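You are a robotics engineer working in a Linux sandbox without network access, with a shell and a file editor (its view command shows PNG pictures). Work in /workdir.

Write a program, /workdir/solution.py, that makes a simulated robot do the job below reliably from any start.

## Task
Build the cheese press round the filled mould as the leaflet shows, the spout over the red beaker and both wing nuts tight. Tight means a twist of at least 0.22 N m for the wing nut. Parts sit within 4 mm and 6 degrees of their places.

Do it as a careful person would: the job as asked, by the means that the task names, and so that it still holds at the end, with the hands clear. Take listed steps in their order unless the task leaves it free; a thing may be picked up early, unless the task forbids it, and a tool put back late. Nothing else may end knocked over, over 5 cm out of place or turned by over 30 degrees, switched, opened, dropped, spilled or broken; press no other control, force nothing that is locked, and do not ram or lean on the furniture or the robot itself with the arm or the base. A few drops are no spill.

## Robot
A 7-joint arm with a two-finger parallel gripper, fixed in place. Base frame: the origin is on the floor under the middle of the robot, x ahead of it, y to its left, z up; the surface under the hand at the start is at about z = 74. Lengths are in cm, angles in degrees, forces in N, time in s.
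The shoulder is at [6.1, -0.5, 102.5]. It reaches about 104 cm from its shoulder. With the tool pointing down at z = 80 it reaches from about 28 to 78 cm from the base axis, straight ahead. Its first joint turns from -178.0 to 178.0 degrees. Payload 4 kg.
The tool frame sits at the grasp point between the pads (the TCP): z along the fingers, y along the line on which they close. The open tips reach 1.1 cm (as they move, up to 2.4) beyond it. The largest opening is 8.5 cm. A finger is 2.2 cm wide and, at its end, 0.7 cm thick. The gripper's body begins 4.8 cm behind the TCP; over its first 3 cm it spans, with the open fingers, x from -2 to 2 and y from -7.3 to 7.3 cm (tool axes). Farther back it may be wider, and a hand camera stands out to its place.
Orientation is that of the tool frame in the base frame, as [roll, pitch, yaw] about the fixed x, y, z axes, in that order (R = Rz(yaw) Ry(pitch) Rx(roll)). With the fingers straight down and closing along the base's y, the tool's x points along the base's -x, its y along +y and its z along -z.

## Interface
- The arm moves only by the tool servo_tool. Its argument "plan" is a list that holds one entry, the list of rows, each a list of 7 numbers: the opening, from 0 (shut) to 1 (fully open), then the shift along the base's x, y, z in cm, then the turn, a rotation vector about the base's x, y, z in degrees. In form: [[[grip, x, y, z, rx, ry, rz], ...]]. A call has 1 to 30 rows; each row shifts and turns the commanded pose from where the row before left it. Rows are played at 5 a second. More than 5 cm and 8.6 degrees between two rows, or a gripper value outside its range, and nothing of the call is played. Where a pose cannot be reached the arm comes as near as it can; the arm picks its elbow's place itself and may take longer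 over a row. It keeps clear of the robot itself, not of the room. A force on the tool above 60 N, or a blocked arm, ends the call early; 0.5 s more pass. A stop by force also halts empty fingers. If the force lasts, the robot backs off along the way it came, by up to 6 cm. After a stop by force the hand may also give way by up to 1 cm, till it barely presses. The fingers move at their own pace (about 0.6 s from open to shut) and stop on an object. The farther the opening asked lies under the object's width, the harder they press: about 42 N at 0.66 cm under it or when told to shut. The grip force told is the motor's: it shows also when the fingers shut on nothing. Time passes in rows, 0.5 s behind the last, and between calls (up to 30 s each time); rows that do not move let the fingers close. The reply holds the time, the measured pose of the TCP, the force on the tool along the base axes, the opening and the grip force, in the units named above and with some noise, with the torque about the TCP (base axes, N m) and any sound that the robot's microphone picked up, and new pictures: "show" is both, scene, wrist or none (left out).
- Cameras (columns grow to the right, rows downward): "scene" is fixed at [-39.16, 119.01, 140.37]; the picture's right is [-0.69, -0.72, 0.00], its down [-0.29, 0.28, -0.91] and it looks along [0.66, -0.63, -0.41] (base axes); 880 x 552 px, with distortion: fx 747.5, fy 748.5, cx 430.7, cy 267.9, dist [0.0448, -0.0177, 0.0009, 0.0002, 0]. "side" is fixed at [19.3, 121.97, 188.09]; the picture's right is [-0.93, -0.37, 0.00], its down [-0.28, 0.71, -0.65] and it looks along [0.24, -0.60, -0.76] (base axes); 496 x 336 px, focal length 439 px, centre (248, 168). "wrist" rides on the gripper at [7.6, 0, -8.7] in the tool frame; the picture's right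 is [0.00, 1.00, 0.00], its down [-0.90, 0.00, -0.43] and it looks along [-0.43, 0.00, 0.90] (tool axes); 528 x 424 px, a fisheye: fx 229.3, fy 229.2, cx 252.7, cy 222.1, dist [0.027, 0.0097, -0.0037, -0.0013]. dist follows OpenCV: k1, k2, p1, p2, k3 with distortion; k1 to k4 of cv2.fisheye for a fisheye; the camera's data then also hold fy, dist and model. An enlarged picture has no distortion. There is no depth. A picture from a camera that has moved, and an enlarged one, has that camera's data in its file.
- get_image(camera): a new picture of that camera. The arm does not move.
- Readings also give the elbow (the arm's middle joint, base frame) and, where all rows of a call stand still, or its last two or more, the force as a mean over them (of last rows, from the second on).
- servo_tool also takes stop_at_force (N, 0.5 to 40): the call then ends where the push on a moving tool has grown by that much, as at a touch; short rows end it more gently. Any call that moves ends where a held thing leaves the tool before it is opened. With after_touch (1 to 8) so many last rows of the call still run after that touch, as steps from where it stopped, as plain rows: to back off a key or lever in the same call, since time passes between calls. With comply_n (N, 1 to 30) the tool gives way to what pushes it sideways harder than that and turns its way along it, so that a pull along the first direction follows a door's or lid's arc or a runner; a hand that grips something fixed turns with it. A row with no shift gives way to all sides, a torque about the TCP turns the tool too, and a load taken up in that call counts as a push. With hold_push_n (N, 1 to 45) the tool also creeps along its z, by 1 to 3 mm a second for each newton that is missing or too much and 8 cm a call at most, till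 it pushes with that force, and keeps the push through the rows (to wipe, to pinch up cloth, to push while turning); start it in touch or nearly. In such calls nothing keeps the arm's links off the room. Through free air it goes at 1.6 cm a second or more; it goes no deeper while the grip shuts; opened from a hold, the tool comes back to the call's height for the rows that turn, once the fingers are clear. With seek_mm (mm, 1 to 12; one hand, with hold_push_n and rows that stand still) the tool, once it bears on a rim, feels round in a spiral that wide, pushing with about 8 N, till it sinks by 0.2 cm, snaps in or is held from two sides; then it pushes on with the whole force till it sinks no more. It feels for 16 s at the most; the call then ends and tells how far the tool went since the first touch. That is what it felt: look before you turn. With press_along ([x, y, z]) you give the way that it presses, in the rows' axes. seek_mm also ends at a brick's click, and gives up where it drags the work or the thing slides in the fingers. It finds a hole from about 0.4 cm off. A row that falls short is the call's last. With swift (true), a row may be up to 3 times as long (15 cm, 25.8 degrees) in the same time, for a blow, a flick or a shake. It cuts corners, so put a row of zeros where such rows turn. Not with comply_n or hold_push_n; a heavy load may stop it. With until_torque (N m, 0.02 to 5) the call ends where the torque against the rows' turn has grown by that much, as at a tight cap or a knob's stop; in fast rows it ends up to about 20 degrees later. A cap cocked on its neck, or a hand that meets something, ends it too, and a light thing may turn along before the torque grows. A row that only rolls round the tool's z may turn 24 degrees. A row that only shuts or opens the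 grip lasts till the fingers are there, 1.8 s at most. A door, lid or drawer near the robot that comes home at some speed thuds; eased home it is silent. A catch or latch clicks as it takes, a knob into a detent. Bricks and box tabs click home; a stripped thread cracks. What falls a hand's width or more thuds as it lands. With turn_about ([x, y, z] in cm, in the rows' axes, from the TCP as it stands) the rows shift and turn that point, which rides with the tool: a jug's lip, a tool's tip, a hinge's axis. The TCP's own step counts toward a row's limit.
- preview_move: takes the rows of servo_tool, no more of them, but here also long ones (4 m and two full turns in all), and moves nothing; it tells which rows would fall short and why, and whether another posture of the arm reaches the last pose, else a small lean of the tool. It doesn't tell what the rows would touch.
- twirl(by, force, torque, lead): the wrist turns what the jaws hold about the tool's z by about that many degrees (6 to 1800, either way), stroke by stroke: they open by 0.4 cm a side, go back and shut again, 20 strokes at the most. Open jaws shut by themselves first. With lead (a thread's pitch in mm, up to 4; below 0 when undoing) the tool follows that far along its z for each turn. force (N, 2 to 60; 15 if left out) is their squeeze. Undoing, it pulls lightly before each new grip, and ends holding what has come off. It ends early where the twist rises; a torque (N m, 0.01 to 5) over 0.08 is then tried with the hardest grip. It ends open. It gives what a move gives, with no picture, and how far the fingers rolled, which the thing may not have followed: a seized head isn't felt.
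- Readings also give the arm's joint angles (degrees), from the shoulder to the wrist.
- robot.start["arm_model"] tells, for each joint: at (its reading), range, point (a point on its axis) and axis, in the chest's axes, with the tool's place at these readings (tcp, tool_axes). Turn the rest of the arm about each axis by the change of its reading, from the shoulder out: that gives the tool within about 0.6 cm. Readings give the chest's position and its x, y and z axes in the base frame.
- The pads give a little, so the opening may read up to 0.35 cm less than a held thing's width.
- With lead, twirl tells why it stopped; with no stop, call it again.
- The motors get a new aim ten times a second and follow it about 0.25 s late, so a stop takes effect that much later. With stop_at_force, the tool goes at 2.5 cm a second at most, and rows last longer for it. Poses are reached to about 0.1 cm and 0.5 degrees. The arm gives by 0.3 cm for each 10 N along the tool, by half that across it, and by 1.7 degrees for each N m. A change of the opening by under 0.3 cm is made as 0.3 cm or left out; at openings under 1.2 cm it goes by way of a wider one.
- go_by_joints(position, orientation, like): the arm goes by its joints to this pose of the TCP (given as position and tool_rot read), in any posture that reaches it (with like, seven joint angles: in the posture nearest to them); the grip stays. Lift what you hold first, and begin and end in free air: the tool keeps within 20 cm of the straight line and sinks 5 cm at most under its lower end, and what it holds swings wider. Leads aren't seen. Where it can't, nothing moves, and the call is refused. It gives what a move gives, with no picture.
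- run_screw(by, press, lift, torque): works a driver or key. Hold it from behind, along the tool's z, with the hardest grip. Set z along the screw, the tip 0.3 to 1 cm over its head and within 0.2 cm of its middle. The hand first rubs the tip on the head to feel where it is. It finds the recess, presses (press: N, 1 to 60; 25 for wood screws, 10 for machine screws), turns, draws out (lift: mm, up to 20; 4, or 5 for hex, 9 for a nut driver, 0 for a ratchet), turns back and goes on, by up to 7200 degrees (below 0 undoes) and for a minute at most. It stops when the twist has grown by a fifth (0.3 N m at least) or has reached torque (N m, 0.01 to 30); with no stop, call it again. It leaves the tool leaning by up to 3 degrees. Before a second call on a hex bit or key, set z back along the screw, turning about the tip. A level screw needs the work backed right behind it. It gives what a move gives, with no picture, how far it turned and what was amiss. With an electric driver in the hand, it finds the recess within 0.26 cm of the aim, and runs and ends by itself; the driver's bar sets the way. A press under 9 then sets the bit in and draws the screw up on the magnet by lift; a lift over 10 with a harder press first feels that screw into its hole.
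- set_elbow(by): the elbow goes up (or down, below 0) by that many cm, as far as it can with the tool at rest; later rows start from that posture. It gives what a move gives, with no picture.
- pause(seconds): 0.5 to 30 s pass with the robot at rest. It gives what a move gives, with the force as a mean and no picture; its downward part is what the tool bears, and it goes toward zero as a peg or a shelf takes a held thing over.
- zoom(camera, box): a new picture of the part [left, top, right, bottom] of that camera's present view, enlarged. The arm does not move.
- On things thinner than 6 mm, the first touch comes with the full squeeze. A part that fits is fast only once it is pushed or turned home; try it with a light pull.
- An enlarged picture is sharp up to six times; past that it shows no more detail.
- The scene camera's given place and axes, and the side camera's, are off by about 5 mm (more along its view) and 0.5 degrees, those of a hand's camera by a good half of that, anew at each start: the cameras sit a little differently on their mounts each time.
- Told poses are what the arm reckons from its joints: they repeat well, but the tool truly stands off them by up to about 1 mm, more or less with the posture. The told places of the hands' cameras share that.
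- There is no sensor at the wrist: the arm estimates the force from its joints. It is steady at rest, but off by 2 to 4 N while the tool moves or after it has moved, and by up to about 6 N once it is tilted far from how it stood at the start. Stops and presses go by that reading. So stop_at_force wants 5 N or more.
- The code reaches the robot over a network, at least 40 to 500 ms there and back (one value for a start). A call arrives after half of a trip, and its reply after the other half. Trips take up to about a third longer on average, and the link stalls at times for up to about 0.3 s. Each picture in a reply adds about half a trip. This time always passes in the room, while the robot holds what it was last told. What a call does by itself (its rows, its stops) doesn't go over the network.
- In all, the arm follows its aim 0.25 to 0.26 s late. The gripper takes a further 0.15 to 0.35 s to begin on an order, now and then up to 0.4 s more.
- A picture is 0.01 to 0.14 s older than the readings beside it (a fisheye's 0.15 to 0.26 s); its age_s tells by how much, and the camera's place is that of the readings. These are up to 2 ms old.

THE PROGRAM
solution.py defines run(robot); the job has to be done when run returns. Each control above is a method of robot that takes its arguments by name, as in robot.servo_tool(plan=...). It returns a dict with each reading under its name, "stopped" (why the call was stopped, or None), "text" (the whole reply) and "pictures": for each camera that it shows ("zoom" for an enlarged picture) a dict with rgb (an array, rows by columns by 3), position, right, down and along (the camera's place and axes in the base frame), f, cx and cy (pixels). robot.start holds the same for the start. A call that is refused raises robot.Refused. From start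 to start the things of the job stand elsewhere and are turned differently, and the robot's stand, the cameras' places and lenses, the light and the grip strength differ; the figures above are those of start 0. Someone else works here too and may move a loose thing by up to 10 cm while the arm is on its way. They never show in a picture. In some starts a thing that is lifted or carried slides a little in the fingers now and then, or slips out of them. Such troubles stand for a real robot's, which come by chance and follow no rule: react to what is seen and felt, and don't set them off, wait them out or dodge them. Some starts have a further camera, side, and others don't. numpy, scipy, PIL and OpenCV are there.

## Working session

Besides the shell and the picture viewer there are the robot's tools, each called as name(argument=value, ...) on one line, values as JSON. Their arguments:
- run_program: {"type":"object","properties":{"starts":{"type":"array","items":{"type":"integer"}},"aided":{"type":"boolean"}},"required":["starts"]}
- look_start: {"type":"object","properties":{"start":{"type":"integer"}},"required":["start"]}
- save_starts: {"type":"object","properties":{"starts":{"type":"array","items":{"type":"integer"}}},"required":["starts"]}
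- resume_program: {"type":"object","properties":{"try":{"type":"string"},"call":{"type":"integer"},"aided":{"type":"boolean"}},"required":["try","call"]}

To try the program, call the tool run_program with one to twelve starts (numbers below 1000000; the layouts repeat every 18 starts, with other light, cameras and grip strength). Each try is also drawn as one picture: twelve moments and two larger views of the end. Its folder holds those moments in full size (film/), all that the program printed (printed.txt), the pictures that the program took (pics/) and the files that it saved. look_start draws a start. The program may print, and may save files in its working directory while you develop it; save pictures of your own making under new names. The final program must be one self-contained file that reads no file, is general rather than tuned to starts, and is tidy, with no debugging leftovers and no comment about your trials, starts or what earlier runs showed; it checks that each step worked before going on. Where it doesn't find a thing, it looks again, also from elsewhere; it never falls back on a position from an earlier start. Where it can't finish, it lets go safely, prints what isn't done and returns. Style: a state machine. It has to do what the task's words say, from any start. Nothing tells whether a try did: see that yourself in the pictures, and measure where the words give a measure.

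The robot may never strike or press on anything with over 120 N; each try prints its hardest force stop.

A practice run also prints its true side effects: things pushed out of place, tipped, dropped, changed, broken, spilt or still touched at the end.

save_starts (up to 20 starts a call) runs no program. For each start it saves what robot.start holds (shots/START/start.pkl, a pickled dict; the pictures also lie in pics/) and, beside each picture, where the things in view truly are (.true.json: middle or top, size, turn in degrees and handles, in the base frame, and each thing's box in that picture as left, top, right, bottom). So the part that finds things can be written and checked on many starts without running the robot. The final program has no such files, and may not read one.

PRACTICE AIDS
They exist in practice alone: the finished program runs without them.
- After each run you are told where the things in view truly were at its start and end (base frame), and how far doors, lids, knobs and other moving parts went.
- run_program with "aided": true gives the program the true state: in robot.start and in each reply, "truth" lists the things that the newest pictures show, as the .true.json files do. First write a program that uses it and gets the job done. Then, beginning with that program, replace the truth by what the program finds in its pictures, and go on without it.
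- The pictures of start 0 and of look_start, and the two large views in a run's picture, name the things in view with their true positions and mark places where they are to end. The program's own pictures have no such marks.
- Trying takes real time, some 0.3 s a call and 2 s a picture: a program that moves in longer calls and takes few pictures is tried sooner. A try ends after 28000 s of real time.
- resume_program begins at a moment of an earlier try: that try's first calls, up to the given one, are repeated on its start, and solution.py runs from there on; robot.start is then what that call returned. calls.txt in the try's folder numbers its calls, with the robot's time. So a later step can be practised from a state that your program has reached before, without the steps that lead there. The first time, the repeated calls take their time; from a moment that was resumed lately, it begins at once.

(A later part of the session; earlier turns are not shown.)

```bash
cd /workdir; cat dev/k18.py dev/c2.py dev/resume.py dev/cap.py build.sh dev/dbg.py dev/off.py
```

```text
exec(open('/workdir/dev/off.py').read())
import json
from PIL import Image
def views(d,lo,hi):
    for f in sorted(glob.glob(f'/workdir/runs/{d}/pics/*_zoom.json'),key=lambda f:int(os.path.basename(f).split('_')[0])):
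        n=int(os.path.basename(f).split('_')[0])
        if lo<=n<=hi:
            p=json.load(open(f)); p['rgb']=np.array(Image.open(f[:-4]+'png').convert('RGB')); c=camera_of(p)
            yield n,View(p,c,[Thing(hand_shape(8.5),c@TOLD_MOUNT.inv())])
ims=[]
for d,lo,hi,P,kinds,known in (('031_start91',150,330,vec(70.9,52.6,77.1),[BEAKER],[Thing(PAN,upright((73.8,44.2,74),-90))]),('031_start108',800,1000,vec(61.9,1.4,76),[TOP_BAR],[])):
    k=0
    for n,v in views(d,lo,hi):
        if not v.shows(P[None])[0]: continue
        t0=time.time(); r=[x for x in sightings(v,{q:q.colour for q in kinds},74,known) if norm(x[1].points.mean(0)-P)<6]
        print(d,n,round(v.pixels_per_cm(P)),[(round(m,2),round(t.pose.lean)) for m,t in r],(r[0][1].pose@(kinds[0].height/2*UP)-P).round(1) if r else '',f'{time.time()-t0:.1f}s')
        im=bgr(v,str(n))
        if r: draw(im,v,r[0][1].edges(v.camera.p))
        ims.append(cv2.getRectSubPix(im,(400,400),tuple(map(float,v.project(P))))); k+=1
        if k==8: break
mont(ims,'/workdir/v/a.png',6,.75)
exec(open('/workdir/dev/lib.py').read())
import re,time
mode=sys.argv[1]; runs=[(22,int(s)) for s in sys.argv[2].split(',')]
for r,s in runs:
    S=shots(r,s); TT=[(k,p.p) for k,p in true_things(s) if k is not GAUGE]
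    L=open(rundir(r,s)+'/log.txt',errors='ignore').read(); L=L[:L.index('leaflet')]
    for m in re.finditer(r'found wing nut \[(.*?)\]',L): TT.append((NUT,vec(*map(float,m[1].split()))))
    best={i:[0,0] for i in range(len(TT))}; wrong=[]; t0=time.time()
    kinds={k:(k.colour if mode=='own' else 'any') for k in LOOSE_KINDS+[BASE]}
    for n,c in enumerate(S):
        if 'calibrate/' in c['who']: break
        if 'scan' not in c['who']: continue
        v=mkview(c); close='close_up' in c['who']; seen=[]
        for merit,t in sightings(v,kinds,74,[]):
            mid=t.points.mean(0)
            if any(norm(mid-o)<2 for o in seen): continue
            seen.append(mid)
            hit=[i for i,(k,p) in enumerate(TT) if k is t.kind and norm((p-t.pose.p)[:2])<1.6 and (k is NUT or t.pose.lean<45)]
            if hit: best[hit[0]][close]=max(best[hit[0]][close],merit)
            elif merit>(1.2 if close else 1.3): wrong.append(f'#{n}{"c" if close else ""} {t.kind.name}{" L" if t.pose.lean>45 else ""} {merit:.2f}@'+min(TT,key=lambda x:norm(x[1]-t.pose.p))[0].name)
    print(s,f'{time.time()-t0:.0f}s weak:',[f'{TT[i][0].name} {a:.2f}/{b:.2f}' for i,(a,b) in best.items() if a<1.15 or b<1.4],'wrong:',wrong,flush=True)
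# usage: resume.py RUN START [INDEX] ; writes dev/res.py (defines SNAP and a _run that goes on with choose)
import pickle,sys,glob,zlib,base64
d=glob.glob(f'/workdir/runs/{int(sys.argv[1]):03d}_start{sys.argv[2]}*')[0]; S=pickle.load(open(d+'/states.pkl','rb'))
if len(sys.argv)<4:
    print([(i,s['tag'],round(s['t'])) for i,s in enumerate(S)]); sys.exit()
s=S[int(sys.argv[3])]
calls=[l.split() for l in open(d+'/calls.txt') if l.split() and l.split()[0].isdigit()]
n=[int(c[0]) for c in calls if float(c[1])<=s['t']+.06 and c[3]!='zoom'][-1]
print(d,s['tag'],s['t'],'call',n,calls[n-1:n+1])
open('/workdir/dev/res.py','w').write(f'''import zlib, base64
SNAP = pickle.loads(zlib.decompress(base64.b64decode({base64.b64encode(zlib.compress(pickle.dumps(s)))!r})))
def _run(robot):
    j = restore(robot, SNAP); j.start = j.choose; j.run()
''')
def _cap(s):
    if _clock[0]>2300: raise KeyboardInterrupt('time cap')
_wrap(Job,'recover',before=_cap); _wrap(Job,'leave_nut',before=_cap)
#!/bin/bash
cd /workdir
if [ -z "$1" ]; then cat src/*.py > solution.py; else cat src/*.py dev/dbg.py "$@" > solution.py; fi
python3 -m py_compile solution.py


# ======================= DEV ONLY =======================
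import pickle, time, builtins, traceback
np.set_printoptions(precision=2, suppress=True, linewidth=200)
_log = open('log.txt', 'w')
_shots = []
_clock = [0.0]
def log(*a): builtins.print(f'[{_clock[0]:.0f}]', *[round(float(x), 2) if isinstance(x, (float, np.floating)) else x for x in a], file=_log, flush=True)
_read = Arm.read
def read(self, reply):
    _clock[0] = reply['clock']
    return _read(self, reply)
Arm.read = read
_zoom = Arm.zoom
def zoom(self, box):
    t0 = self.tool; v = _zoom(self, box); v.n = len(_shots)
    who = '/'.join(f.name for f in traceback.extract_stack()[-6:-1] if f.name not in ('look_at', 'run', '<module>', '<listcomp>', '_run_code','_run_module_as_main'))
    _shots.append(dict(png=cv2.imencode('.jpg', v.rgb, [1, 97, cv2.IMWRITE_JPEG_SAMPLING_FACTOR, cv2.IMWRITE_JPEG_SAMPLING_FACTOR_444])[1], f=v.f, centre=v.centre, cam=(v.camera.p, v.camera.R), tool=(v.hand[0].pose.p, v.hand[0].pose.R), width=self.width, t=_clock[0], who=who, fits=[]))
    return v
Arm.zoom = zoom
def dump(): pickle.dump(_shots, open('shots.pkl', 'wb'))
def say(a, tag=''):
    r = a.reply; log(tag, 'p', a.tool.p, 'rot', r['tool_rot'], 'q', a.joints, 'F', a.force, 'T', a.torque, 'w', a.width, r['finger_force'], r['stopped'] or '')
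def scene(a, P, rad=6):
    if 'scene' not in a.robot.start['pictures']: a.robot.start['pictures']['scene'] = a.robot.get_image(camera='scene')['pictures']['scene']
    c = a.robot.start['pictures']['scene']; l = camera_of(c).inv() @ P; u, v = c['f'] * l[:2] / l[2] + [c['cx'], c['cy']]; h = max(46, c['f'] * rad / l[2])
    r = a.robot.zoom(camera='scene', box=[int(max(0, u - h * 1.59)), int(max(0, v - h)), int(min(880, u + h * 1.59)), int(min(552, v + h))])
    p = r['pictures']['zoom']; cam = camera_of(p)
    _shots.append(dict(png=cv2.imencode('.jpg', p['rgb'], [1, 92])[1], f=p['f'], centre=vec(p['cx'], p['cy']) - .5, cam=(cam.p, cam.R), tool=None, width=a.width, t=_clock[0], who='scene', fits=[]))
    log('scene shot', len(_shots) - 1)
_fit = fit_pose
_quiet = [0]
def nm(shape): return getattr(shape, 'name', 'part' if len(shape.solids) else 'mouth')
def fit_pose(views, shape, pose, spread, obstacles=(), *a, **k):
    r = _fit(views, shape, pose, spread, obstacles, *a, **k)
    who = 'sightings' if 'sightings' in [f.name for f in traceback.extract_stack()[-5:]] else ''
    for v in views:
        if who != 'sightings' or r[1] > .5:
            E = visible_edges(v, shape, r[0], obstacles); _shots[v.n]['fits'].append((nm(shape), v.project(r[0] @ E[:, :3]).astype(np.float32)))
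    if who != 'sightings': log('  fit', [f.name for f in traceback.extract_stack() if f.name not in ('g','measure','fit','best_roll')][-2], nm(shape), f'#{views[0].n} sup {r[1]:.2f}', r[0].p, f'yaw {r[0].yaw:.2f} lean {r[0].lean:.1f}')
    return r
def _wrap(cls, name, before=None, after=None):
    f = getattr(cls, name)
    def g(self, *a, **k):
        if before: before(self, *a, **k)
        r = f(self, *a, **k)
        if after: after(self, r, *a, **k)
        return r
    g.__name__ = name; setattr(cls, name, g)
_wrap(Bench, 'add', after=lambda s, r, t, v, *a: log('  found' if t in s.loose or t.kind is BASE else '  UNCLEAR', t.kind.name, t.pose.p, f'yaw {t.pose.yaw:.0f} lean {t.pose.lean:.0f} #{v.n}'))
_wrap(Bench, 'outline_table', after=lambda s, r: log('  leaflet', [t.kind.solids[0].corners.round().tolist() for t in s.leaflet]))
_wrap(Arm, 'feel', after=lambda s, r, g, *a, **k: log('  feel short', r, 'off mm', 10 * (s.tool.p - g.p), 'F', s.force))
_wrap(Arm, 'grip', after=lambda s, r, o: log('  grip', o, s.width, s.reply['finger_force']) if s.reply['finger_force'] > 3 else 0)
def _play(s, r, *a, **k):
    if r and "row's line" not in (s.reply['stopped'] or ''): log('  STOP', s.reply['stopped'], [x for x in s.reply['text'].split('\n') if 'reach' in x], s.joints)
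    for x in s.reply['text'].split('\n'):
        if 'sound' in x or 'heard' in x or 'microph' in x: log('  SOUND', x)
_wrap(Arm, 'play', after=_play)
_wrap(Job, 'measure_held', after=lambda s, r: log('    held d', (s.held @ s.transfer.hold.tool).p, rotvec_of((s.held @ s.transfer.hold.tool).R)))
def _tr(s):
    t = s.transfer; log('==', s.part.kind.name, f'cost {t.cost:.1f} tilt {np.degrees(np.arcsin((t.source.R @ t.hold.tool.R)[2, 0])):.0f} az {hand_azimuth(t.source.R @ t.hold.tool.R):.0f}->{hand_azimuth(t.target.R @ t.hold.tool.R):.0f}', f'lean {t.source.lean:.0f}>{t.target.lean:.0f} w{t.hold.width}')
_wrap(Job, 'approach', before=_tr)
_wrap(Arm, 'calibrate_tool', after=lambda s, r, v, *a: log('  offset', len(v), 10 * s.offset.p, rotvec_of(s.offset.R), 'base', r.p, r.yaw))
_wrap(Arm, 'go', after=lambda s, r, *a, **k: log('     q', s.joints.round().astype(int), s.joints_at(s.tool, s.bend()).round().astype(int), len(a)) if 'travel' in [f.name for f in traceback.extract_stack()[-4:]] else 0)
_wrap(Arm, 'unwind', after=lambda s, r, *a: log('  REBEND', s.joints.round(), s.tool.p, s.reply['stopped']))
_far = lambda s: "far" if s.part is max(s.bench.nuts, key=lambda n: norm(n.pose.p[:2])) else "near"
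_wrap(Job, 'turn_nut', before=lambda s: setattr(s, '_z', s.part.pose.p[2]), after=lambda s, r: log('S', f'{_far(s)} {"tips" if s.hold.width > 1 else "face"} z {s.part.pose.p[2]-s.bench.level:.3f} turned {(s._z-s.part.pose.p[2])/PITCH*360:.0f} lag {s.bench._lag:.0f}', s.part.seated) if r == s.turn_nut else 0)
_tw = []
_wrap(Arm, 'unload', before=lambda s, *a: setattr(s, '_b', (s.force, s.width, s.reply['finger_force'])), after=lambda s, r, *a: _tw.append(f'| {r:.2f} F{norm(s._b[0]-s.force):.0f} w{s._b[1]:.2f} N{s._b[2]:.0f}'))
_wrap(Job, 'tighten_nut', before=lambda s: (setattr(s, '_z', s.part.pose.p[2]), _tw.clear()), after=lambda s, r: log('K', f'{_far(s)} lean {180-s.hold.tool.lean:.0f} slope {np.degrees(np.arcsin(s.hold.tool.R[2, 1])):.0f} z {s.part.pose.p[2]-s.bench.level:.3f}', *_tw, s.part.tight))
_wrap(Bench, 'measure_nut', after=lambda s, r, *a, **k: (setattr(s, '_lag', r), _tw.append(f'L{r:.1f}')))
_wrap(Job, 'reach_nut', after=lambda s, r: log('== nut span', s.part.stroke.span, 'tilt', np.degrees(np.arcsin(s.part.stroke.tips.tool.R[2, 0])), 'key' if s.part.seated else ''))
_wrap(Job, 'finish', after=lambda s, r: (log('FINISHED', [round(n.twist, 2) for n in s.bench.nuts]), scene(s.arm, s.bench.press.pose.p + 13 * UP, 16)))
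_wrap(Job, 'inspect', before=lambda s: log('INSPECT', s.part.kind.name))
_wrap(Job, 'search_seat', before=lambda s: log('SEARCH SEAT'))
_kt = key_turn
def key_turn(view, kind, pose, obstacles):
    r = _kt(view, kind, pose, obstacles); log('  key', kind.name, wrap(r[0].yaw - pose.yaw), r[1]); return r
_wrap(Job, 'give_up', before=lambda s: log('GIVEUP'))
_init = Setback.__init__
def _sb(self, *a): log('SETBACK', *a); _init(self, *a)
Setback.__init__ = _sb
_wrap(Job, 'recover', before=lambda s: log('RECOVER', s.setbacks[-1][:150]))
def _loud(name):
    f = getattr(Job, name)
    def g(self):
        try: return f(self)
        except Setback: raise
        except Exception: log('EXCEPTION', traceback.format_exc()[-900:]); raise
    g.__name__ = name; setattr(Job, name, g)
for _n in 'start survey calibrate choose approach grasp set_down carry insert release search_seat inspect next_step start_nut inspect_nut reach_nut turn_nut tighten_nut leave_nut recover give_up finish'.split(): _loud(_n)
_wrap(Job, 'route', after=lambda s, r, g, b=None: log('     loose route', r and len(r)) if not b else 0)
_KINDS = {k.name: k for k in LOOSE_KINDS + [BASE, GAUGE]}
_states = []
def _pp(p): return (p.p.tolist(), p.R.tolist())
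def _up(p): return Pose(p[0], np.array(p[1]))
def snapshot(j, tag=''):
    a, b = j.arm, j.bench; st = a.robot.start
    _states.append(dict(tag=tag, t=_clock[0], start=getattr(j, '_start', None) or {k: (v if k != 'pictures' else {'wrist': {n: (np.asarray(x).tolist() if n != 'rgb' else None) for n, x in v['wrist'].items()}}) for k, v in st.items() if k not in ('text', 'truth')},
        reply={k: v for k, v in a.reply.items() if k not in ('pictures', 'truth')}, mount=_pp(a.mount), offset=_pp(a.offset), bias=a.bias.tolist(), opening=a.opening, aim=_pp(a.aim), level=b.level, press=_pp(b.press.pose),
        parts=[(t.kind.name, _pp(t.pose)) for t in b.press.kind.solids], loose=[(t.kind.name, _pp(t.pose)) for t in b.loose if t.kind.name in _KINDS], missing=[k.name for k in b.missing], nuts=[_pp(t.pose) for t in b.nuts], twists=[t.twist for t in b.nuts], seated=[t.seated for t in b.nuts], tight=[t.tight for t in b.nuts],
        leaflet=[t.kind.solids[0].corners.tolist() for t in b.leaflet], top=np.packbits(b.top).tobytes(), done=len(STEPS) - len(j.steps), extra=getattr(j, 'extra', lambda: None)()))
    pickle.dump(_states, open('states.pkl', 'wb'))
def restore(robot, S):
    st = dict(S['start']); st['pictures'] = {'wrist': dict(st['pictures']['wrist'], rgb=np.zeros((424, 528, 3), np.uint8))}
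    class Proxy:
        start = st
        def __getattr__(self, n): return getattr(robot, n)
    j = Job(Proxy()); a, b = j.arm, j.bench; j._start = S['start']
    a.mount, a.offset, a.bias, a.opening = _up(S['mount']), _up(S['offset']), np.array(S['bias']), S['opening']
    a.read(S['reply']); a.aim = _up(S['aim']); b.level = S['level']
    b.press = Thing(Shape([Thing(_KINDS[n], _up(p)) for n, p in S['parts']]), _up(S['press']))
    b.loose = [Thing(_KINDS[n], _up(p)) for n, p in S['loose']]; b.missing = [_KINDS[n] for n in S['missing']]
    b.leaflet = [Thing(Shape([Prism(c, 0, 30)]), Pose(b.level * UP)) for c in S['leaflet']]
    b.top = np.unpackbits(np.frombuffer(S['top'], np.uint8))[:b.bare.size].reshape(b.bare.shape)
    b.nuts = [Nut(_up(p), b.stroke(vec(*p[0][:2], b.level + 22.9))) for p in S.get('nuts', [])]
    for n, t in zip(b.nuts, S.get('twists', [])): n.twist = t
    for n, t in zip(b.nuts, S.get('seated', [])): n.seated = t
    for n, t in zip(b.nuts, S.get('tight', [])): n.tight = t
    j.steps = j.steps[S['done']:]; j.calibrated = True
    return j
_wrap(Job, 'choose', before=lambda s: snapshot(s, s.steps[0].kind.name if s.steps else 'end'))
_run = run
def run(robot):
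    try: _run(robot)
    except BaseException: log(traceback.format_exc()[-900:])
    log('cpu', time.process_time()); dump()
exec(open('/workdir/dev/lib.py').read())
import time
_d=open('/workdir/dev/dbg.py').read()
exec(_d[_d.index('_KINDS = '):_d.index("_wrap(Job, 'choose'")])
class R_: pass
def snap(s,i=0,run=None):
    ds=[d for d in sorted(glob.glob(f'/workdir/runs/{run or "*"}_start{s}')) if os.path.exists(d+'/states.pkl')]
    return pickle.load(open(ds[-1]+'/states.pkl','rb'))[i]
def offline(s,i=0,run=None): return restore(R_(),snap(s,i,run))
def tilt_of(R): return np.degrees(np.arcsin(R[2,0]))
```

```bash
cd /workdir; nproc; ls shots | tr '\n' ' '; (python3 dev/c2.py own 18,19,21 > /tmp/c2a.txt 2>&1 &) ; (python3 dev/c2.py own 23,24,25 > /tmp/c2b.txt 2>&1 &); cat dev/c2_own.txt; sed -n 55,90p runs/031_start91/calls.txt; sed -n 385,410p runs/031_start108/calls.txt; cat src/b_view.py
```

```text
2
0 1 10 108 11 12 13 14 15 16 17 2 3 4 5 6 7 8 9 91 21 33s weak: [] wrong: []
25 32s weak: ['pan 1.72/1.31'] wrong: []
18 15s weak: ['pan 1.57/1.32'] wrong: []
19 25s weak: [] wrong: ['#34 wing nut 1.31@spring', '#39 top bar 1.58@pressure bar']
23 21s weak: ['base 1.07/1.72'] wrong: ['#34c spring L 1.22@wing nut']
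24 16s weak: [] wrong: []
30 15s weak: [] wrong: []
31 20s weak: ['top bar 1.90/1.35'] wrong: ['#14c spring L 1.49@spring']
32 20s weak: [] wrong: []
33 12s weak: ['base 1.00/1.63'] wrong: []
34 18s weak: [] wrong: []
35 14s weak: [] wrong: []
55 70.5 s zoom
56 72.7 s servo_tool
57 74.5 s servo_tool
58 74.9 s zoom
59 77.2 s servo_tool
60 78.8 s servo_tool
61 79.1 s zoom
62 81.2 s servo_tool
63 84.5 s servo_tool
64 87.3 s servo_tool
65 87.6 s zoom
66 89.2 s servo_tool
67 90.7 s servo_tool
68 92.1 s servo_tool
69 94.8 s servo_tool
70 96.1 s servo_tool
71 98.1 s servo_tool
72 98.4 s zoom
73 101.8 s servo_tool
74 103.1 s pause
75 104.5 s servo_tool
76 106.9 s servo_tool
77 108.4 s servo_tool
78 112.2 s servo_tool
79 112.5 s zoom
80 115.3 s servo_tool
81 115.6 s zoom
82 117.5 s zoom
83 118.5 s zoom
84 119.1 s zoom
85 119.6 s zoom
86 120.2 s zoom
87 121.0 s zoom
88 121.6 s zoom
89 122.8 s zoom
90 123.6 s zoom
385 609.2 s zoom
386 611.9 s servo_tool
387 616.2 s servo_tool
388 616.4 s zoom
389 617.9 s servo_tool
390 619.2 s servo_tool
391 620.5 s servo_tool
392 622.7 s servo_tool
393 624.0 s servo_tool
394 625.9 s servo_tool
395 626.1 s zoom
396 629.8 s servo_tool
397 631.0 s pause
398 632.3 s servo_tool
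399 634.6 s servo_tool
400 635.9 s servo_tool
401 638.6 s servo_tool
402 638.8 s zoom
403 641.5 s servo_tool
404 641.6 s zoom
405 642.6 s zoom
406 643.0 s zoom
407 643.3 s zoom
408 644.0 s zoom
409 644.8 s zoom
410 645.2 s zoom
# ---------------------------------------------------------------- pictures

MODEL_ERROR = 0.012
FINE = (0.25, 0.15, 0.08, 0.06)


class View:
    """An undistorted picture with the true place of its camera."""

    def __init__(self, picture, camera, hand):
        self.rgb = picture["rgb"]
        self.f, self.centre = picture["f"], vec(picture["cx"], picture["cy"]) - 0.5
        self.camera, self.hand = camera, hand
        self.image = cv2.GaussianBlur(np.sqrt(self.rgb.astype(np.float32) * 255), (0, 0), 0.7)
        self.blurred = {}
        self.size = vec(self.rgb.shape[1], self.rgb.shape[0])

    def project(self, points):
        local = (points - self.camera.p) @ self.camera.R
        return self.f * local[..., :2] / np.maximum(local[..., 2:], 0.1) + self.centre

    def rays(self, pixels):
        flat = (pixels - self.centre) / self.f
        return unit(np.concatenate([flat, np.ones(flat.shape[:-1] + (1,))], -1) @ self.camera.R.T)

    def on_level(self, pixels, z):
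        rays = self.rays(np.asarray(pixels, float))
        return self.camera.p + rays * ((z - self.camera.p[2]) / rays[..., 2:])

    def pixels_per_cm(self, point):
        return self.f / max(0.1, (point - self.camera.p) @ self.camera.R[:, 2])

    def shows(self, points, obstacles=()):
        """Which points are in the picture, hidden neither by the hand nor by the obstacles."""
        pixels = self.project(points)
        seen = np.all((pixels > 3) & (pixels < self.size - 4), 1)
        seen &= (points - self.camera.p) @ self.camera.R[:, 2] > 1
        for thing in self.hand + list(obstacles):
            seen[seen] = ~thing.hides(self.camera.p, points[seen])
        return seen

    @cached_property
    def colours(self):
        """Masks of the colour classes, judged against the table's green in the same picture."""
        logs = np.log(cv2.GaussianBlur(self.rgb, (0, 0), 0.7).astype(np.float32) + 8)
        tints = np.dstack([logs[..., 0] - logs[..., 1], logs[..., 2] - logs[..., 1], logs[..., 1]])
        green = (tints[..., 0] < -0.08) & (tints[..., 1] < -0.02) & (tints[..., 2] > 3.8)
        tints -= np.median(tints[green], 0) if green.mean() > 0.01 else vec(-0.23, -0.12, 5.1)
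        red, blue, light = tints.transpose(2, 0, 1)
        table = (red < 0.08) & (abs(blue + 0.02) < 0.08)
        wood = (red > 0.21) & (red < 0.78) & (red - blue > 0.29) & (blue < 0.04)
        return {"table": table, "any": ~table,
                "red": red > 0.66,
                "blue": (blue > 0.2) & (red < 0.08),
                "light wood": wood & (light - blue > 0.12),
                "dark wood": wood & (light - blue < 0.2),
                "brass": (red > 0.15) & (red < 0.55) & (blue < -0.04) & (light > -0.6),
                "pale": (red > 0.09) & (red < 0.34) & (blue > -0.2) & (light > -0.55),
                "black": (light < -0.35) & (blue > 0.05) & (red < 0.25)}

    def covered(self, things):
        """A mask of the pixels that these things cover."""
        mask = np.zeros(self.rgb.shape[:2], np.uint8)
        for thing in things:
            for solid in thing.kind.solids:
                points = thing.pose @ solid.points
                points = points[(points - self.camera.p) @ self.camera.R[:, 2] > 1]
                if len(points):
                    cv2.fillConvexPoly(mask, cv2.convexHull(np.round(self.project(points)).astype(np.int32)), 1)
        return cv2.dilate(mask, np.ones((3, 3))) > 0

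    def normals(self, edges):
        along = unit(self.project(edges[:, :3] + 0.01 * edges[:, 3:]) - self.project(edges[:, :3]))
        return along[:, ::-1] * [-1, 1]

    def edge_offsets(self, edges, radius):
        """For each edge point the nearby image edge across it: its pixel, normal and strength."""
        pixels, normals = self.project(edges[:, :3]), self.normals(edges)
        steps = np.arange(-radius - 1, radius + 1.01, 0.5)
        line = pixels[:, None] + steps[:, None] * normals[:, None]
        along = (normals[:, ::-1] * [1, -1])[:, None]
        profile = sum(sample(self.image, line + k * along) for k in (-1.5, 0, 1.5)) / 3
        strength = np.linalg.norm(profile[:, 2:] - profile[:, :-2], axis=2)
        steps, middle = steps[2:-2], strength[:, 1:-1]
        peak = (middle >= strength[:, :-2]) & (middle > strength[:, 2:])
        merit = peak * np.sqrt(middle) * np.exp(-(steps / radius) ** 2)
        rows, best = np.arange(len(edges)), merit.argmax(1)
        left, top, right = (strength[rows, best + k] for k in range(3))
        offset = steps[best] + 0.25 * (left - right) / np.minimum(left - 2 * top + right, -1e-6)
        found = peak[rows, best]
        return pixels + (offset * found)[:, None] * normals, normals, top * found

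    def edge_scores(self, edges, shifts, blur):
        """How well the edges lie on image edges at each of the given shifts in space."""
        if blur not in self.blurred:
            self.blurred[blur] = cv2.GaussianBlur(self.image, (0, 0), blur)
        image = self.blurred[blur]
        across, scores = self.normals(edges) * blur, []
        for some in np.array_split(shifts, 1 + len(shifts) // 5000):
            pixels = self.project(edges[None, :, :3] + some[:, None])
            contrast = np.linalg.norm(sample(image, pixels + across) - sample(image, pixels - across), axis=2)
            scores.append((contrast / (contrast + 25)).mean(1))
        return np.concatenate(scores)


def sample(image, pixels):
    """Interpolated image values at an array of pixels of two dimensions."""
    return cv2.remap(image, np.ascontiguousarray(pixels, np.float32), None, cv2.INTER_LINEAR,
                     borderMode=cv2.BORDER_REPLICATE)


def visible_edges(view, shape, pose, obstacles=()):
    edges = shape.edges(pose.inv() @ view.camera.p)
    return edges[view.shows(pose @ edges[:, :3], obstacles)]


def best_shift(views, shape, pose, shifts, blur, obstacles=()):
    """The pose, moved by that one of the shifts which puts its edges best on those in the views."""
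    scores = -1e-3 * np.linalg.norm(shifts, axis=1)
    for view in views:
        edges = placed(pose, visible_edges(view, shape, pose, obstacles))
        if len(edges):
            pixels = max(1.0, blur * view.pixels_per_cm(edges[:, :3].mean(0)))
            scores += view.edge_scores(edges[::1 + len(edges) // 250], shifts, pixels)
    return pose.moved(shifts[scores.argmax()])


def best_turn(view, shape, pose, yaws, obstacles=()):
    """The pose, turned about the vertical by that one of the yaws which suits the view best."""
    def score(trial):
        edges = placed(trial, visible_edges(view, shape, trial, obstacles))
        return view.edge_scores(edges, np.zeros((1, 3)), 1.5)[0] if len(edges) else 0

    return max((Pose(pose.p, turn(0, 0, yaw) @ pose.R) for yaw in yaws), key=score)


def key_turn(view, kind, pose, obstacles):
    """The pose, turned till the kind's key lies on edges in the view, and whether the view shows that clearly."""
    def evidence(yaw):
        trial = pose @ upright((0, 0, 0), yaw)
        edges = visible_edges(view, kind, trial, obstacles)
        edges = placed(trial, edges[kind.key.distance(edges[:, :3]) < 0.05])
        return len(edges) * (view.edge_scores(edges, np.zeros((1, 3)), 1.5)[0] - 0.3) if len(edges) else 0

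    yaw = max(range(0, kind.period, 2), key=lambda yaw: evidence(yaw) + 1.5 * (abs(wrap(yaw, kind.period)) < 3))
    return pose @ upright((0, 0, 0), yaw), evidence(yaw) > 3


def adjust(views, shape, posed, x, spread, obstacles, reaches):
    """Adjusts the numbers x till the shape's edges, at posed(x, view), lie on those in the views.

    spread holds how far each number is expected to be from 0, reaches how far, in cm, edges are
    sought in each round. Gives x and its support: the share of the edge points that found an edge."""
    def misses(y):
        return np.concatenate([((view.project(posed(y, view) @ points) - pixels) * normals).sum(1)
                               for view, points, pixels, normals in matches])

    support = 0.0
    for reach in reaches:
        matches, rows = [], [np.zeros((0, 3))]
        for view in views:
            edges = visible_edges(view, shape, posed(x, view), obstacles)
            if len(edges):
                seen = placed(posed(x, view), edges)
                scale = view.pixels_per_cm(seen[:, :3].mean(0))
                radius = np.clip(round(reach * scale), 2, 14)
                pixels, normals, strength = view.edge_offsets(seen, radius)
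                matches.append((view, edges[:, :3], pixels, normals))
                trust = 20 / len(edges) / (0.1 + (MODEL_ERROR * scale) ** 2)
                rows.append([(found, trust, radius / 4) for found in np.clip((strength - 2) / 6, 0, 1)])
        found, trust, tolerance = np.vstack(rows).T
        if len(found) < 15:
            return x, 0.0
        for _ in range(4):
            miss = misses(x)
            slope = np.transpose([(misses(x + step) - miss) * 1e3 for step in np.diag(spread) * 1e-3])
            weighted = slope.T * (found * trust / (1 + (miss / tolerance) ** 2))
            x = x - spread * np.linalg.solve(weighted @ slope + np.eye(len(x)), weighted @ miss + x / spread)
        support = float(np.mean((abs(misses(x)) < 2.6 * tolerance) & (found > 0.3)))
    return x, support


def fit_pose(views, shape, pose, spread, obstacles=(), expected=None, basis=None, reaches=FINE):
    """The pose near this one that suits the views best, and its support.

    spread tells how far it may be from the expected pose, along and about the axes of the basis."""
    expected = expected or pose
    basis = basis or Pose(expected.p)
    relative = basis.inv() @ expected
    change = basis.inv() @ pose @ relative.inv()

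    def posed(x, _=None):
        return basis @ nudge(x) @ relative

    best, support = adjust(views, shape, posed, np.r_[change.p, rotvec_of(change.R)], spread, obstacles, reaches)
    return posed(best), support


def nudge(x):
    return Pose(x[:3], turn(*x[3:6]))


def lattice(*ranges, step):
    """The points of a grid that spans plus and minus the ranges."""
    axes = [np.arange(-(size // step), size // step + 1) * step for size in ranges]
    return np.stack(np.meshgrid(*axes), -1).reshape(-1, len(ranges))
```

```bash
cd /workdir; cat src/g_plan.py; sed -n 1,120p src/d_arm.py
```

```text
# ---------------------------------------------------------------- planning

LIFT = 4.0
REGRASP_COST = 8.0


class Transfer:
    """One carry: the hold, the part's poses at both ends, and how far the hand rises over each."""

    def __init__(self, hold, start, finish):
        self.hold, self.cost, self.final = hold, hold.cost + start[0] + finish[0], True
        (self.source, self.lift), (self.target, self.entry) = start[1:], finish[1:]

    def turn_back(self):
        self.target, self.entry, self.final = self.source, self.lift, False


def cheapest(transfers):
    return min(filter(None, transfers), key=lambda transfer: transfer.cost, default=None)


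class Planner:
    """Finds holds and routes that the arm can reach and that touch none of the obstacles."""

    def __init__(self, arm, level, obstacles):
        self.arm, self.level, self.obstacles = arm, level, obstacles

    def gaps(self, centres, radii):
        """How far each sphere is from the table and the obstacles; exact up to 4 cm."""
        radii = np.broadcast_to(radii, centres.shape[:-1])
        gaps = centres[..., 2] - self.level - radii
        low, high = (centres - radii[..., None]).min((0, 1)) - 4, (centres + radii[..., None]).max((0, 1)) + 4
        for thing in self.obstacles:
            first, last = thing.kind.bounds
            middle, half = thing.pose @ ((first + last) / 2), abs(thing.pose.R) @ (last - first) / 2
            if np.all(middle + half > low) and np.all(middle - half < high):
                near = (abs(centres - middle) - half).max(-1) < radii + 4
                gaps[near] = np.minimum(gaps[near], thing.distance(centres[near]) - radii[near])
        return gaps

    def clearance(self, points, axes, spheres):
        """For each tool pose, the least gap of the forearm and of the spheres that ride with the tool."""
        wrist, elbow, _ = self.arm.posture(points, axes)
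        forearm = wrist[:, None] + vec(0.25, 0.5, 0.75)[:, None] * (elbow - wrist)[:, None]
        centres = np.hstack([points[:, None] + spheres[:, :3] @ axes.transpose(0, 2, 1), forearm])
        return self.gaps(centres, np.r_[spheres[:, 3], 6.5, 7.5, 8.5]).min(1)

    def is_free(self, pose, spheres, margin):
        return self.arm.slack_at(pose) > 0 and self.clearance(pose.p[None], pose.R[None], spheres)[0] > margin

    # holds

    def rate(self, poses, hold, rise):
        """The cost of each of the part's poses for this hold, with the hand coming from rise above it."""
        tools = [pose @ hold.tool for pose in poses]
        points, axes = np.array([tool.p for tool in tools]), np.array([tool.R for tool in tools])
        usual, reverse = (np.minimum(self.arm.slack(points, axes, bend), self.arm.slack(points + rise * UP, axes, bend))
                          for bend in (1, -1))
        slack = np.where(usual > 0, usual, reverse)
        costs = np.full(len(poses), np.inf)
        rows = np.flatnonzero((slack > 0) & (axes[:, 2, 2] < -0.3))
        if len(rows):
            heights = np.r_[0, np.linspace(1, rise, 2 + int(rise / 2))]
            column = (points[rows, None] + heights[:, None] * UP).reshape(-1, 3)
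            gaps = self.clearance(column, np.repeat(axes[rows], len(heights), 0), hand_spheres(hold.opening))
            gaps = gaps.reshape(len(rows), -1)
            _, _, _, _, twist, bend, roll = self.arm.posture(points[rows], axes[rows])[2].T
            blind = axes[rows, 2] @ TOLD_MOUNT.R[:, 2] > -0.4
            cost = (5 * np.maximum(0, 1.1 - gaps[:, 1:].min(1)) + 0.4 * np.maximum(0, 3 - slack[rows]) + 12 * blind
                    + (roll / 130) ** 2 + (twist / 130) ** 2 + 0.08 * np.maximum(0, 30 - bend) + 4 * (usual[rows] <= 0))
            costs[rows] = np.where(gaps.min(1) > 0.05, cost, np.inf)
        return costs

    @staticmethod
    def rise(kind, pose, hold, least):
        """How far the hand has to rise from the hold till the fingers are over the part."""
        tips = (pose @ hold.tool @ hand_spheres(hold.opening)[:, :3])[:, 2].min()
        return max(least, (pose @ kind.points)[:, 2].max() - tips + 1.6)

    def ends(self, kind, poses, holds, least):
        """For each hold that works on the part at one of the poses: its cost, the best pose and the hand's rise."""
        found = {}
        for hold in holds if poses else ():
            highest = max(poses, key=lambda pose: -(pose.R @ hold.tool.R)[2, 2])
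            rise = self.rise(kind, highest, hold, least)
            costs = self.rate(poses, hold, rise)
            if np.isfinite(costs.min()):
                found[hold] = (costs.min(), poses[costs.argmin()], rise)
        return found

    @staticmethod
    def join(starts, finishes):
        return cheapest(Transfer(hold, start, finishes[hold]) for hold, start in starts.items() if hold in finishes)

    def transfer(self, part, holds, finishes, spots):
        """The best way to take the part toward one of the finishes: at once, or to one of the spots for a new hold."""
        kind = part.kind
        starts = self.ends(kind, kind.twins(part.pose), dict.fromkeys([*holds, *finishes]), LIFT)
        best = self.join(starts, finishes)
        for spot in spots if finishes else ():
            if best and best.cost < min(hold.cost for hold in finishes) + REGRASP_COST + 2:
                break
            first = self.join(starts, self.ends(kind, kind.twins(spot), starts, LIFT))
            second = first and self.join(self.ends(kind, kind.twins(spot), finishes, LIFT), finishes)
            if second:
                first.cost, first.final = first.cost + second.cost + REGRASP_COST, False
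                best = cheapest([best, first])
        return best

    def stroke(self, place):
        """The best way to turn a nut that stands at this place, from there to well down the rod."""
        options = []
        for span in (180, 90):
            for tilt in (0, 8, 16, 22, 28, 34, 42):
                for middle in (0, -15, 15, -30, 30, -45, 45):
                    stroke = Stroke(self.arm.bearing(place) + middle + (span - STROKE_MARGIN) / 2, span, tilt)
                    poses = [upright(place - depth * UP, yaw) for depth in (0, 1)
                             for yaw in np.linspace(-span, STROKE_MARGIN, 9) + stroke.first - 90]
                    cost = self.rate(poses, stroke.tips, 2).max() + tilt / 20 + (span < 180) * 3
                    options.append((cost, stroke))
        cost, stroke = min(options, key=lambda option: option[0])
        return stroke if np.isfinite(cost) else None

    def tightening(self, nut):
        """The best hold for a few short strokes on a nut at this pose."""
        poses = [upright(nut.p, nut.yaw - angle) for angle in (0, 15, 30)]
        holds = [tips_hold(tilt, side, slope) for tilt in (-22, -16, -8, 0, 8, 16, 22, 28, 34)
                 for side in (0, 180) for slope in (-24, -16, -8, 0, 8, 16, 24)]
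        costs = [self.rate(poses, hold, LIFT).max() + hold.cost for hold in holds]
        return holds[np.argmin(costs)] if np.isfinite(min(costs)) else None

    # routes

    def route(self, start, goal, spheres, bend):
        """Poses by way of which the tool gets to the goal, the goal included.

        If a bend is given, the wrist keeps it all the way."""
        arm, nodes = self.arm, [start, goal]
        if arm.slack_at(goal, bend) < min(-0.5, arm.slack_at(start, bend)):
            return None
        for end in (start, goal):
            out, left = toward(arm.bearing(end.p)), toward(arm.bearing(end.p) + 90)
            nodes += [end.moved(a * out + b * left + c * UP) for c in (0, 5, 11, 19)
                      for a, b in ((0, 0), (-8, 0), (-17, 0), (8, 0), (-4, 11), (-4, -11)) if a or b or c]
        for bearing in np.linspace(arm.bearing(start.p), arm.bearing(goal.p), 3):
            for axes in arm.between(start, goal, 1e3, 70)[1]:
                nodes += [Pose(arm.shoulder * [1, 1, 0] + radius * toward(bearing) + (self.level + height) * UP, axes)
                          for radius, height in ((38, 22), (50, 22), (40, 33), (55, 33))]
        points, axes = np.array([node.p for node in nodes]), np.array([node.R for node in nodes])
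        room, slack = self.clearance(points, axes, spheres), arm.slack(points, axes, bend)
        for wanted in (3.0, 1.0):
            keep = np.r_[0, 1, 2 + np.flatnonzero((room[2:] > min(wanted, max(room[:2].min(), 1.0))) & (slack[2:] > 0.5))]
            turns = np.einsum("aij,bij->ab", axes[keep], axes[keep])
            lengths = 6 + np.hypot(np.linalg.norm(points[keep, None] - points[keep], axis=2),
                                   np.degrees(np.arccos(np.clip((turns - 1) / 2, -1, 1))) / 2.5)
            checked = set()
            for _ in range(250):
                total, before = dijkstra(lengths, indices=0, return_predecessors=True)
                if not np.isfinite(total[1]):
                    break
                way = [1]
                while way[0]:
                    way.insert(0, before[way[0]])
                for a, b in zip(way, way[1:]):
                    if (a, b) not in checked:
                        leg = arm.between(nodes[keep[a]], nodes[keep[b]], 1.5, 6, None if a else arm.roll())
                        away = np.linalg.norm(leg[0][:, None] - points[:2], axis=2)
                        allowed = np.minimum(room[:2] - 0.15, 0.7 * room[:2]) + 0.15 * wanted * np.maximum(0, away - 6)
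                        needed = np.minimum(wanted, allowed.min(1))
                        twists = np.diff(arm.posture(*leg, bend)[2][:, 4]) if bend else 0
                        if (np.any(arm.slack(*leg, bend) < min(0, *slack[:2]) - 0.01) or np.any(abs(twists) > 25)
                                or np.any(self.clearance(*leg, spheres) < needed)):
                            lengths[a, b] = 0
                            break
                        checked.add((a, b))
                else:
                    return [nodes[keep[index]] for index in way[1:]]
        return None


# ---------------------------------------------------------------- the arm

TOLD_MOUNT = Pose((7.635, 0, -8.67), turn(0, -25.5, 0) @ turn(0, 0, 90))


class Setback(Exception):
    """A step did not go as it should; the state machine decides what follows."""


class Arm:
    """Moves, grips and takes pictures, and knows which poses it can reach."""

    def __init__(self, robot):
        self.robot = robot
        start = robot.start
        points = np.array(start["arm_model"]["point"])
        self.shoulder = vec(*start["chest position"]) + vec(*points[0, :2], points[1, 2])
        self.upper, self.fore = norm(points[3] - points[1]), norm(points[5] - points[3])
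        self.hand = norm(start["arm_model"]["tcp"] - points[5])
        self.lens = start["pictures"]["wrist"]
        self.opening, self.mount = FULL_OPENING, TOLD_MOUNT
        self.offset, self.bias = Pose((0, 0, 0)), np.zeros(3)
        self.read(start)
        self.aim = self.tool

    def read(self, reply):
        self.reply = reply
        told = Pose(reply["position"], Rotation.from_euler("xyz", reply["tool_rot"], degrees=True).as_matrix())
        self.tool = told.moved(self.bias) @ self.offset
        self.width, self.joints = reply["width"], vec(*reply["joint angles"])
        self.force, self.torque = vec(*reply["contact_force"]), vec(*reply["torque"])
        return reply

    # reach

    def bearing(self, point):
        return heading(point - self.shoulder)

    def posture(self, points, axes, bend=1):
        """Wrist, elbow and joint angles for arrays of tool poses, with the elbow on top.

        The wrist can be bent either way for the same pose: bend is the sign of the sixth joint."""
        wrist = points - self.hand * axes[:, :, 2]
        span = np.linalg.norm(wrist - self.shoulder, axis=1)
        line = unit(wrist - self.shoulder)
        left = unit(np.cross(UP, line))
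        cosine = np.clip((self.upper ** 2 + span ** 2 - self.fore ** 2) / (2 * self.upper * span), -1, 1)[:, None]
        upper = cosine * line + np.sqrt(1 - cosine ** 2) * np.cross(line, left)
        elbow = self.shoulder + self.upper * upper
        fore = unit(wrist - elbow)
        hinge = bend * unit(np.cross(fore, axes[:, :, 2]) + 1e-6 * left)

        def angle(a, b, axis):
            return np.degrees(np.arctan2((np.cross(a, b) * axis).sum(-1), (a * b).sum(-1)))

        joints = np.c_[np.degrees(np.arctan2(line[:, 1], line[:, 0])), angle(UP, upper, left), 0 * span,
                       angle(upper, fore, left), -angle(left, hinge, fore), angle(fore, axes[:, :, 2], hinge),
                       -angle(hinge, -axes[:, :, 1], axes[:, :, 2])]
        return wrist, elbow, joints

    def joints_at(self, pose, bend):
        return self.posture(pose.p[None], pose.R[None], bend)[2][0]

    def bend(self):
        """The way in which the wrist is bent now."""
        return min((1, -1), key=lambda bend: norm((self.joints - self.joints_at(self.tool, bend))[4:]))

    def slack(self, points, axes, bend=None):
        """How far each tool pose is inside the arm's limits, in about cm; below 0 it is out of reach.

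        With no bend given, the wrist may be bent either way."""
        if not bend:
            return np.maximum(self.slack(points, axes, 1), self.slack(points, axes, -1))
        wrist, _, joints = self.posture(points, axes, bend)
        span = np.linalg.norm(wrist - self.shoulder, axis=1)
        return np.min([self.upper + self.fore - 0.7 - span, span - 26.5,
                       ([140, 113, 155] - abs(joints[:, 4:])).min(1) / 4], axis=0)

    def slack_at(self, pose, bend=None):
        return float(self.slack(pose.p[None], pose.R[None], bend)[0])

    def is_wound(self):
        """Whether a wrist joint is near its end or the shoulder has twisted far from the usual posture."""
        return max(abs(self.joints[[4, 6]])) > 168 or abs(self.joints[0] - self.joints_at(self.tool, 1)[0]) > 75

    def headroom(self, pose, most):
        """How far, up to the most, the tool can rise from this pose."""
        return next((rise for rise in np.arange(most, 2, -0.5) if self.slack_at(pose.moved(rise * UP)) > -0.2), 2)

    def roll(self):
        """About how far the last joint has turned the hand from the arm's bearing, where it tells."""
        return self.joints[6] if abs(self.joints[4]) < 90 else None

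    def between(self, a, b, step, degrees, roll=None):
        """Poses from a to b, as arrays. Long ways arch round the shoulder, and the hand turns the
        way round that the last joint allows; roll is that joint's angle at a, if known."""
        start, end = self.bearing(a.p), self.bearing(b.p)
        first, last = start + wrap(hand_azimuth(a.R) - start), end + wrap(hand_azimuth(b.R) - end)
        if roll is not None:
            first += 360 * round((start + roll - first) / 360)
        level = turn(0, 0, -first) @ a.R
        lean = rotvec_of(turn(0, 0, -last) @ b.R @ level.T)
        radii = [norm((pose.p - self.shoulder)[:2]) for pose in (a, b)]
        arches = norm((b.p - a.p)[:2]) > 12
        length = norm(b.p - a.p)
        if arches:
            length = norm(vec(np.radians(end - start) * max(radii), radii[1] - radii[0], b.p[2] - a.p[2]))
        count = int(max(1, np.ceil(length / step), np.ceil(np.hypot(last - first, norm(lean)) / degrees)))
        t = np.linspace(0, 1, count + 1)[:, None]
        axes = (Rotation.from_rotvec((first + t * (last - first)) * UP, degrees=True)
                * Rotation.from_rotvec(t * lean, degrees=True)).as_matrix() @ level
        points = a.p + t * (b.p - a.p)
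        if arches:
            angle = np.radians(start + t * (end - start))
            points[:, :2] = self.shoulder[:2] + (radii[0] + t * np.diff(radii)) * np.c_[np.cos(angle), np.sin(angle)]
        return points, axes

    # motion

    def play(self, points, axes, rest=0, cruising=False, **options):
```

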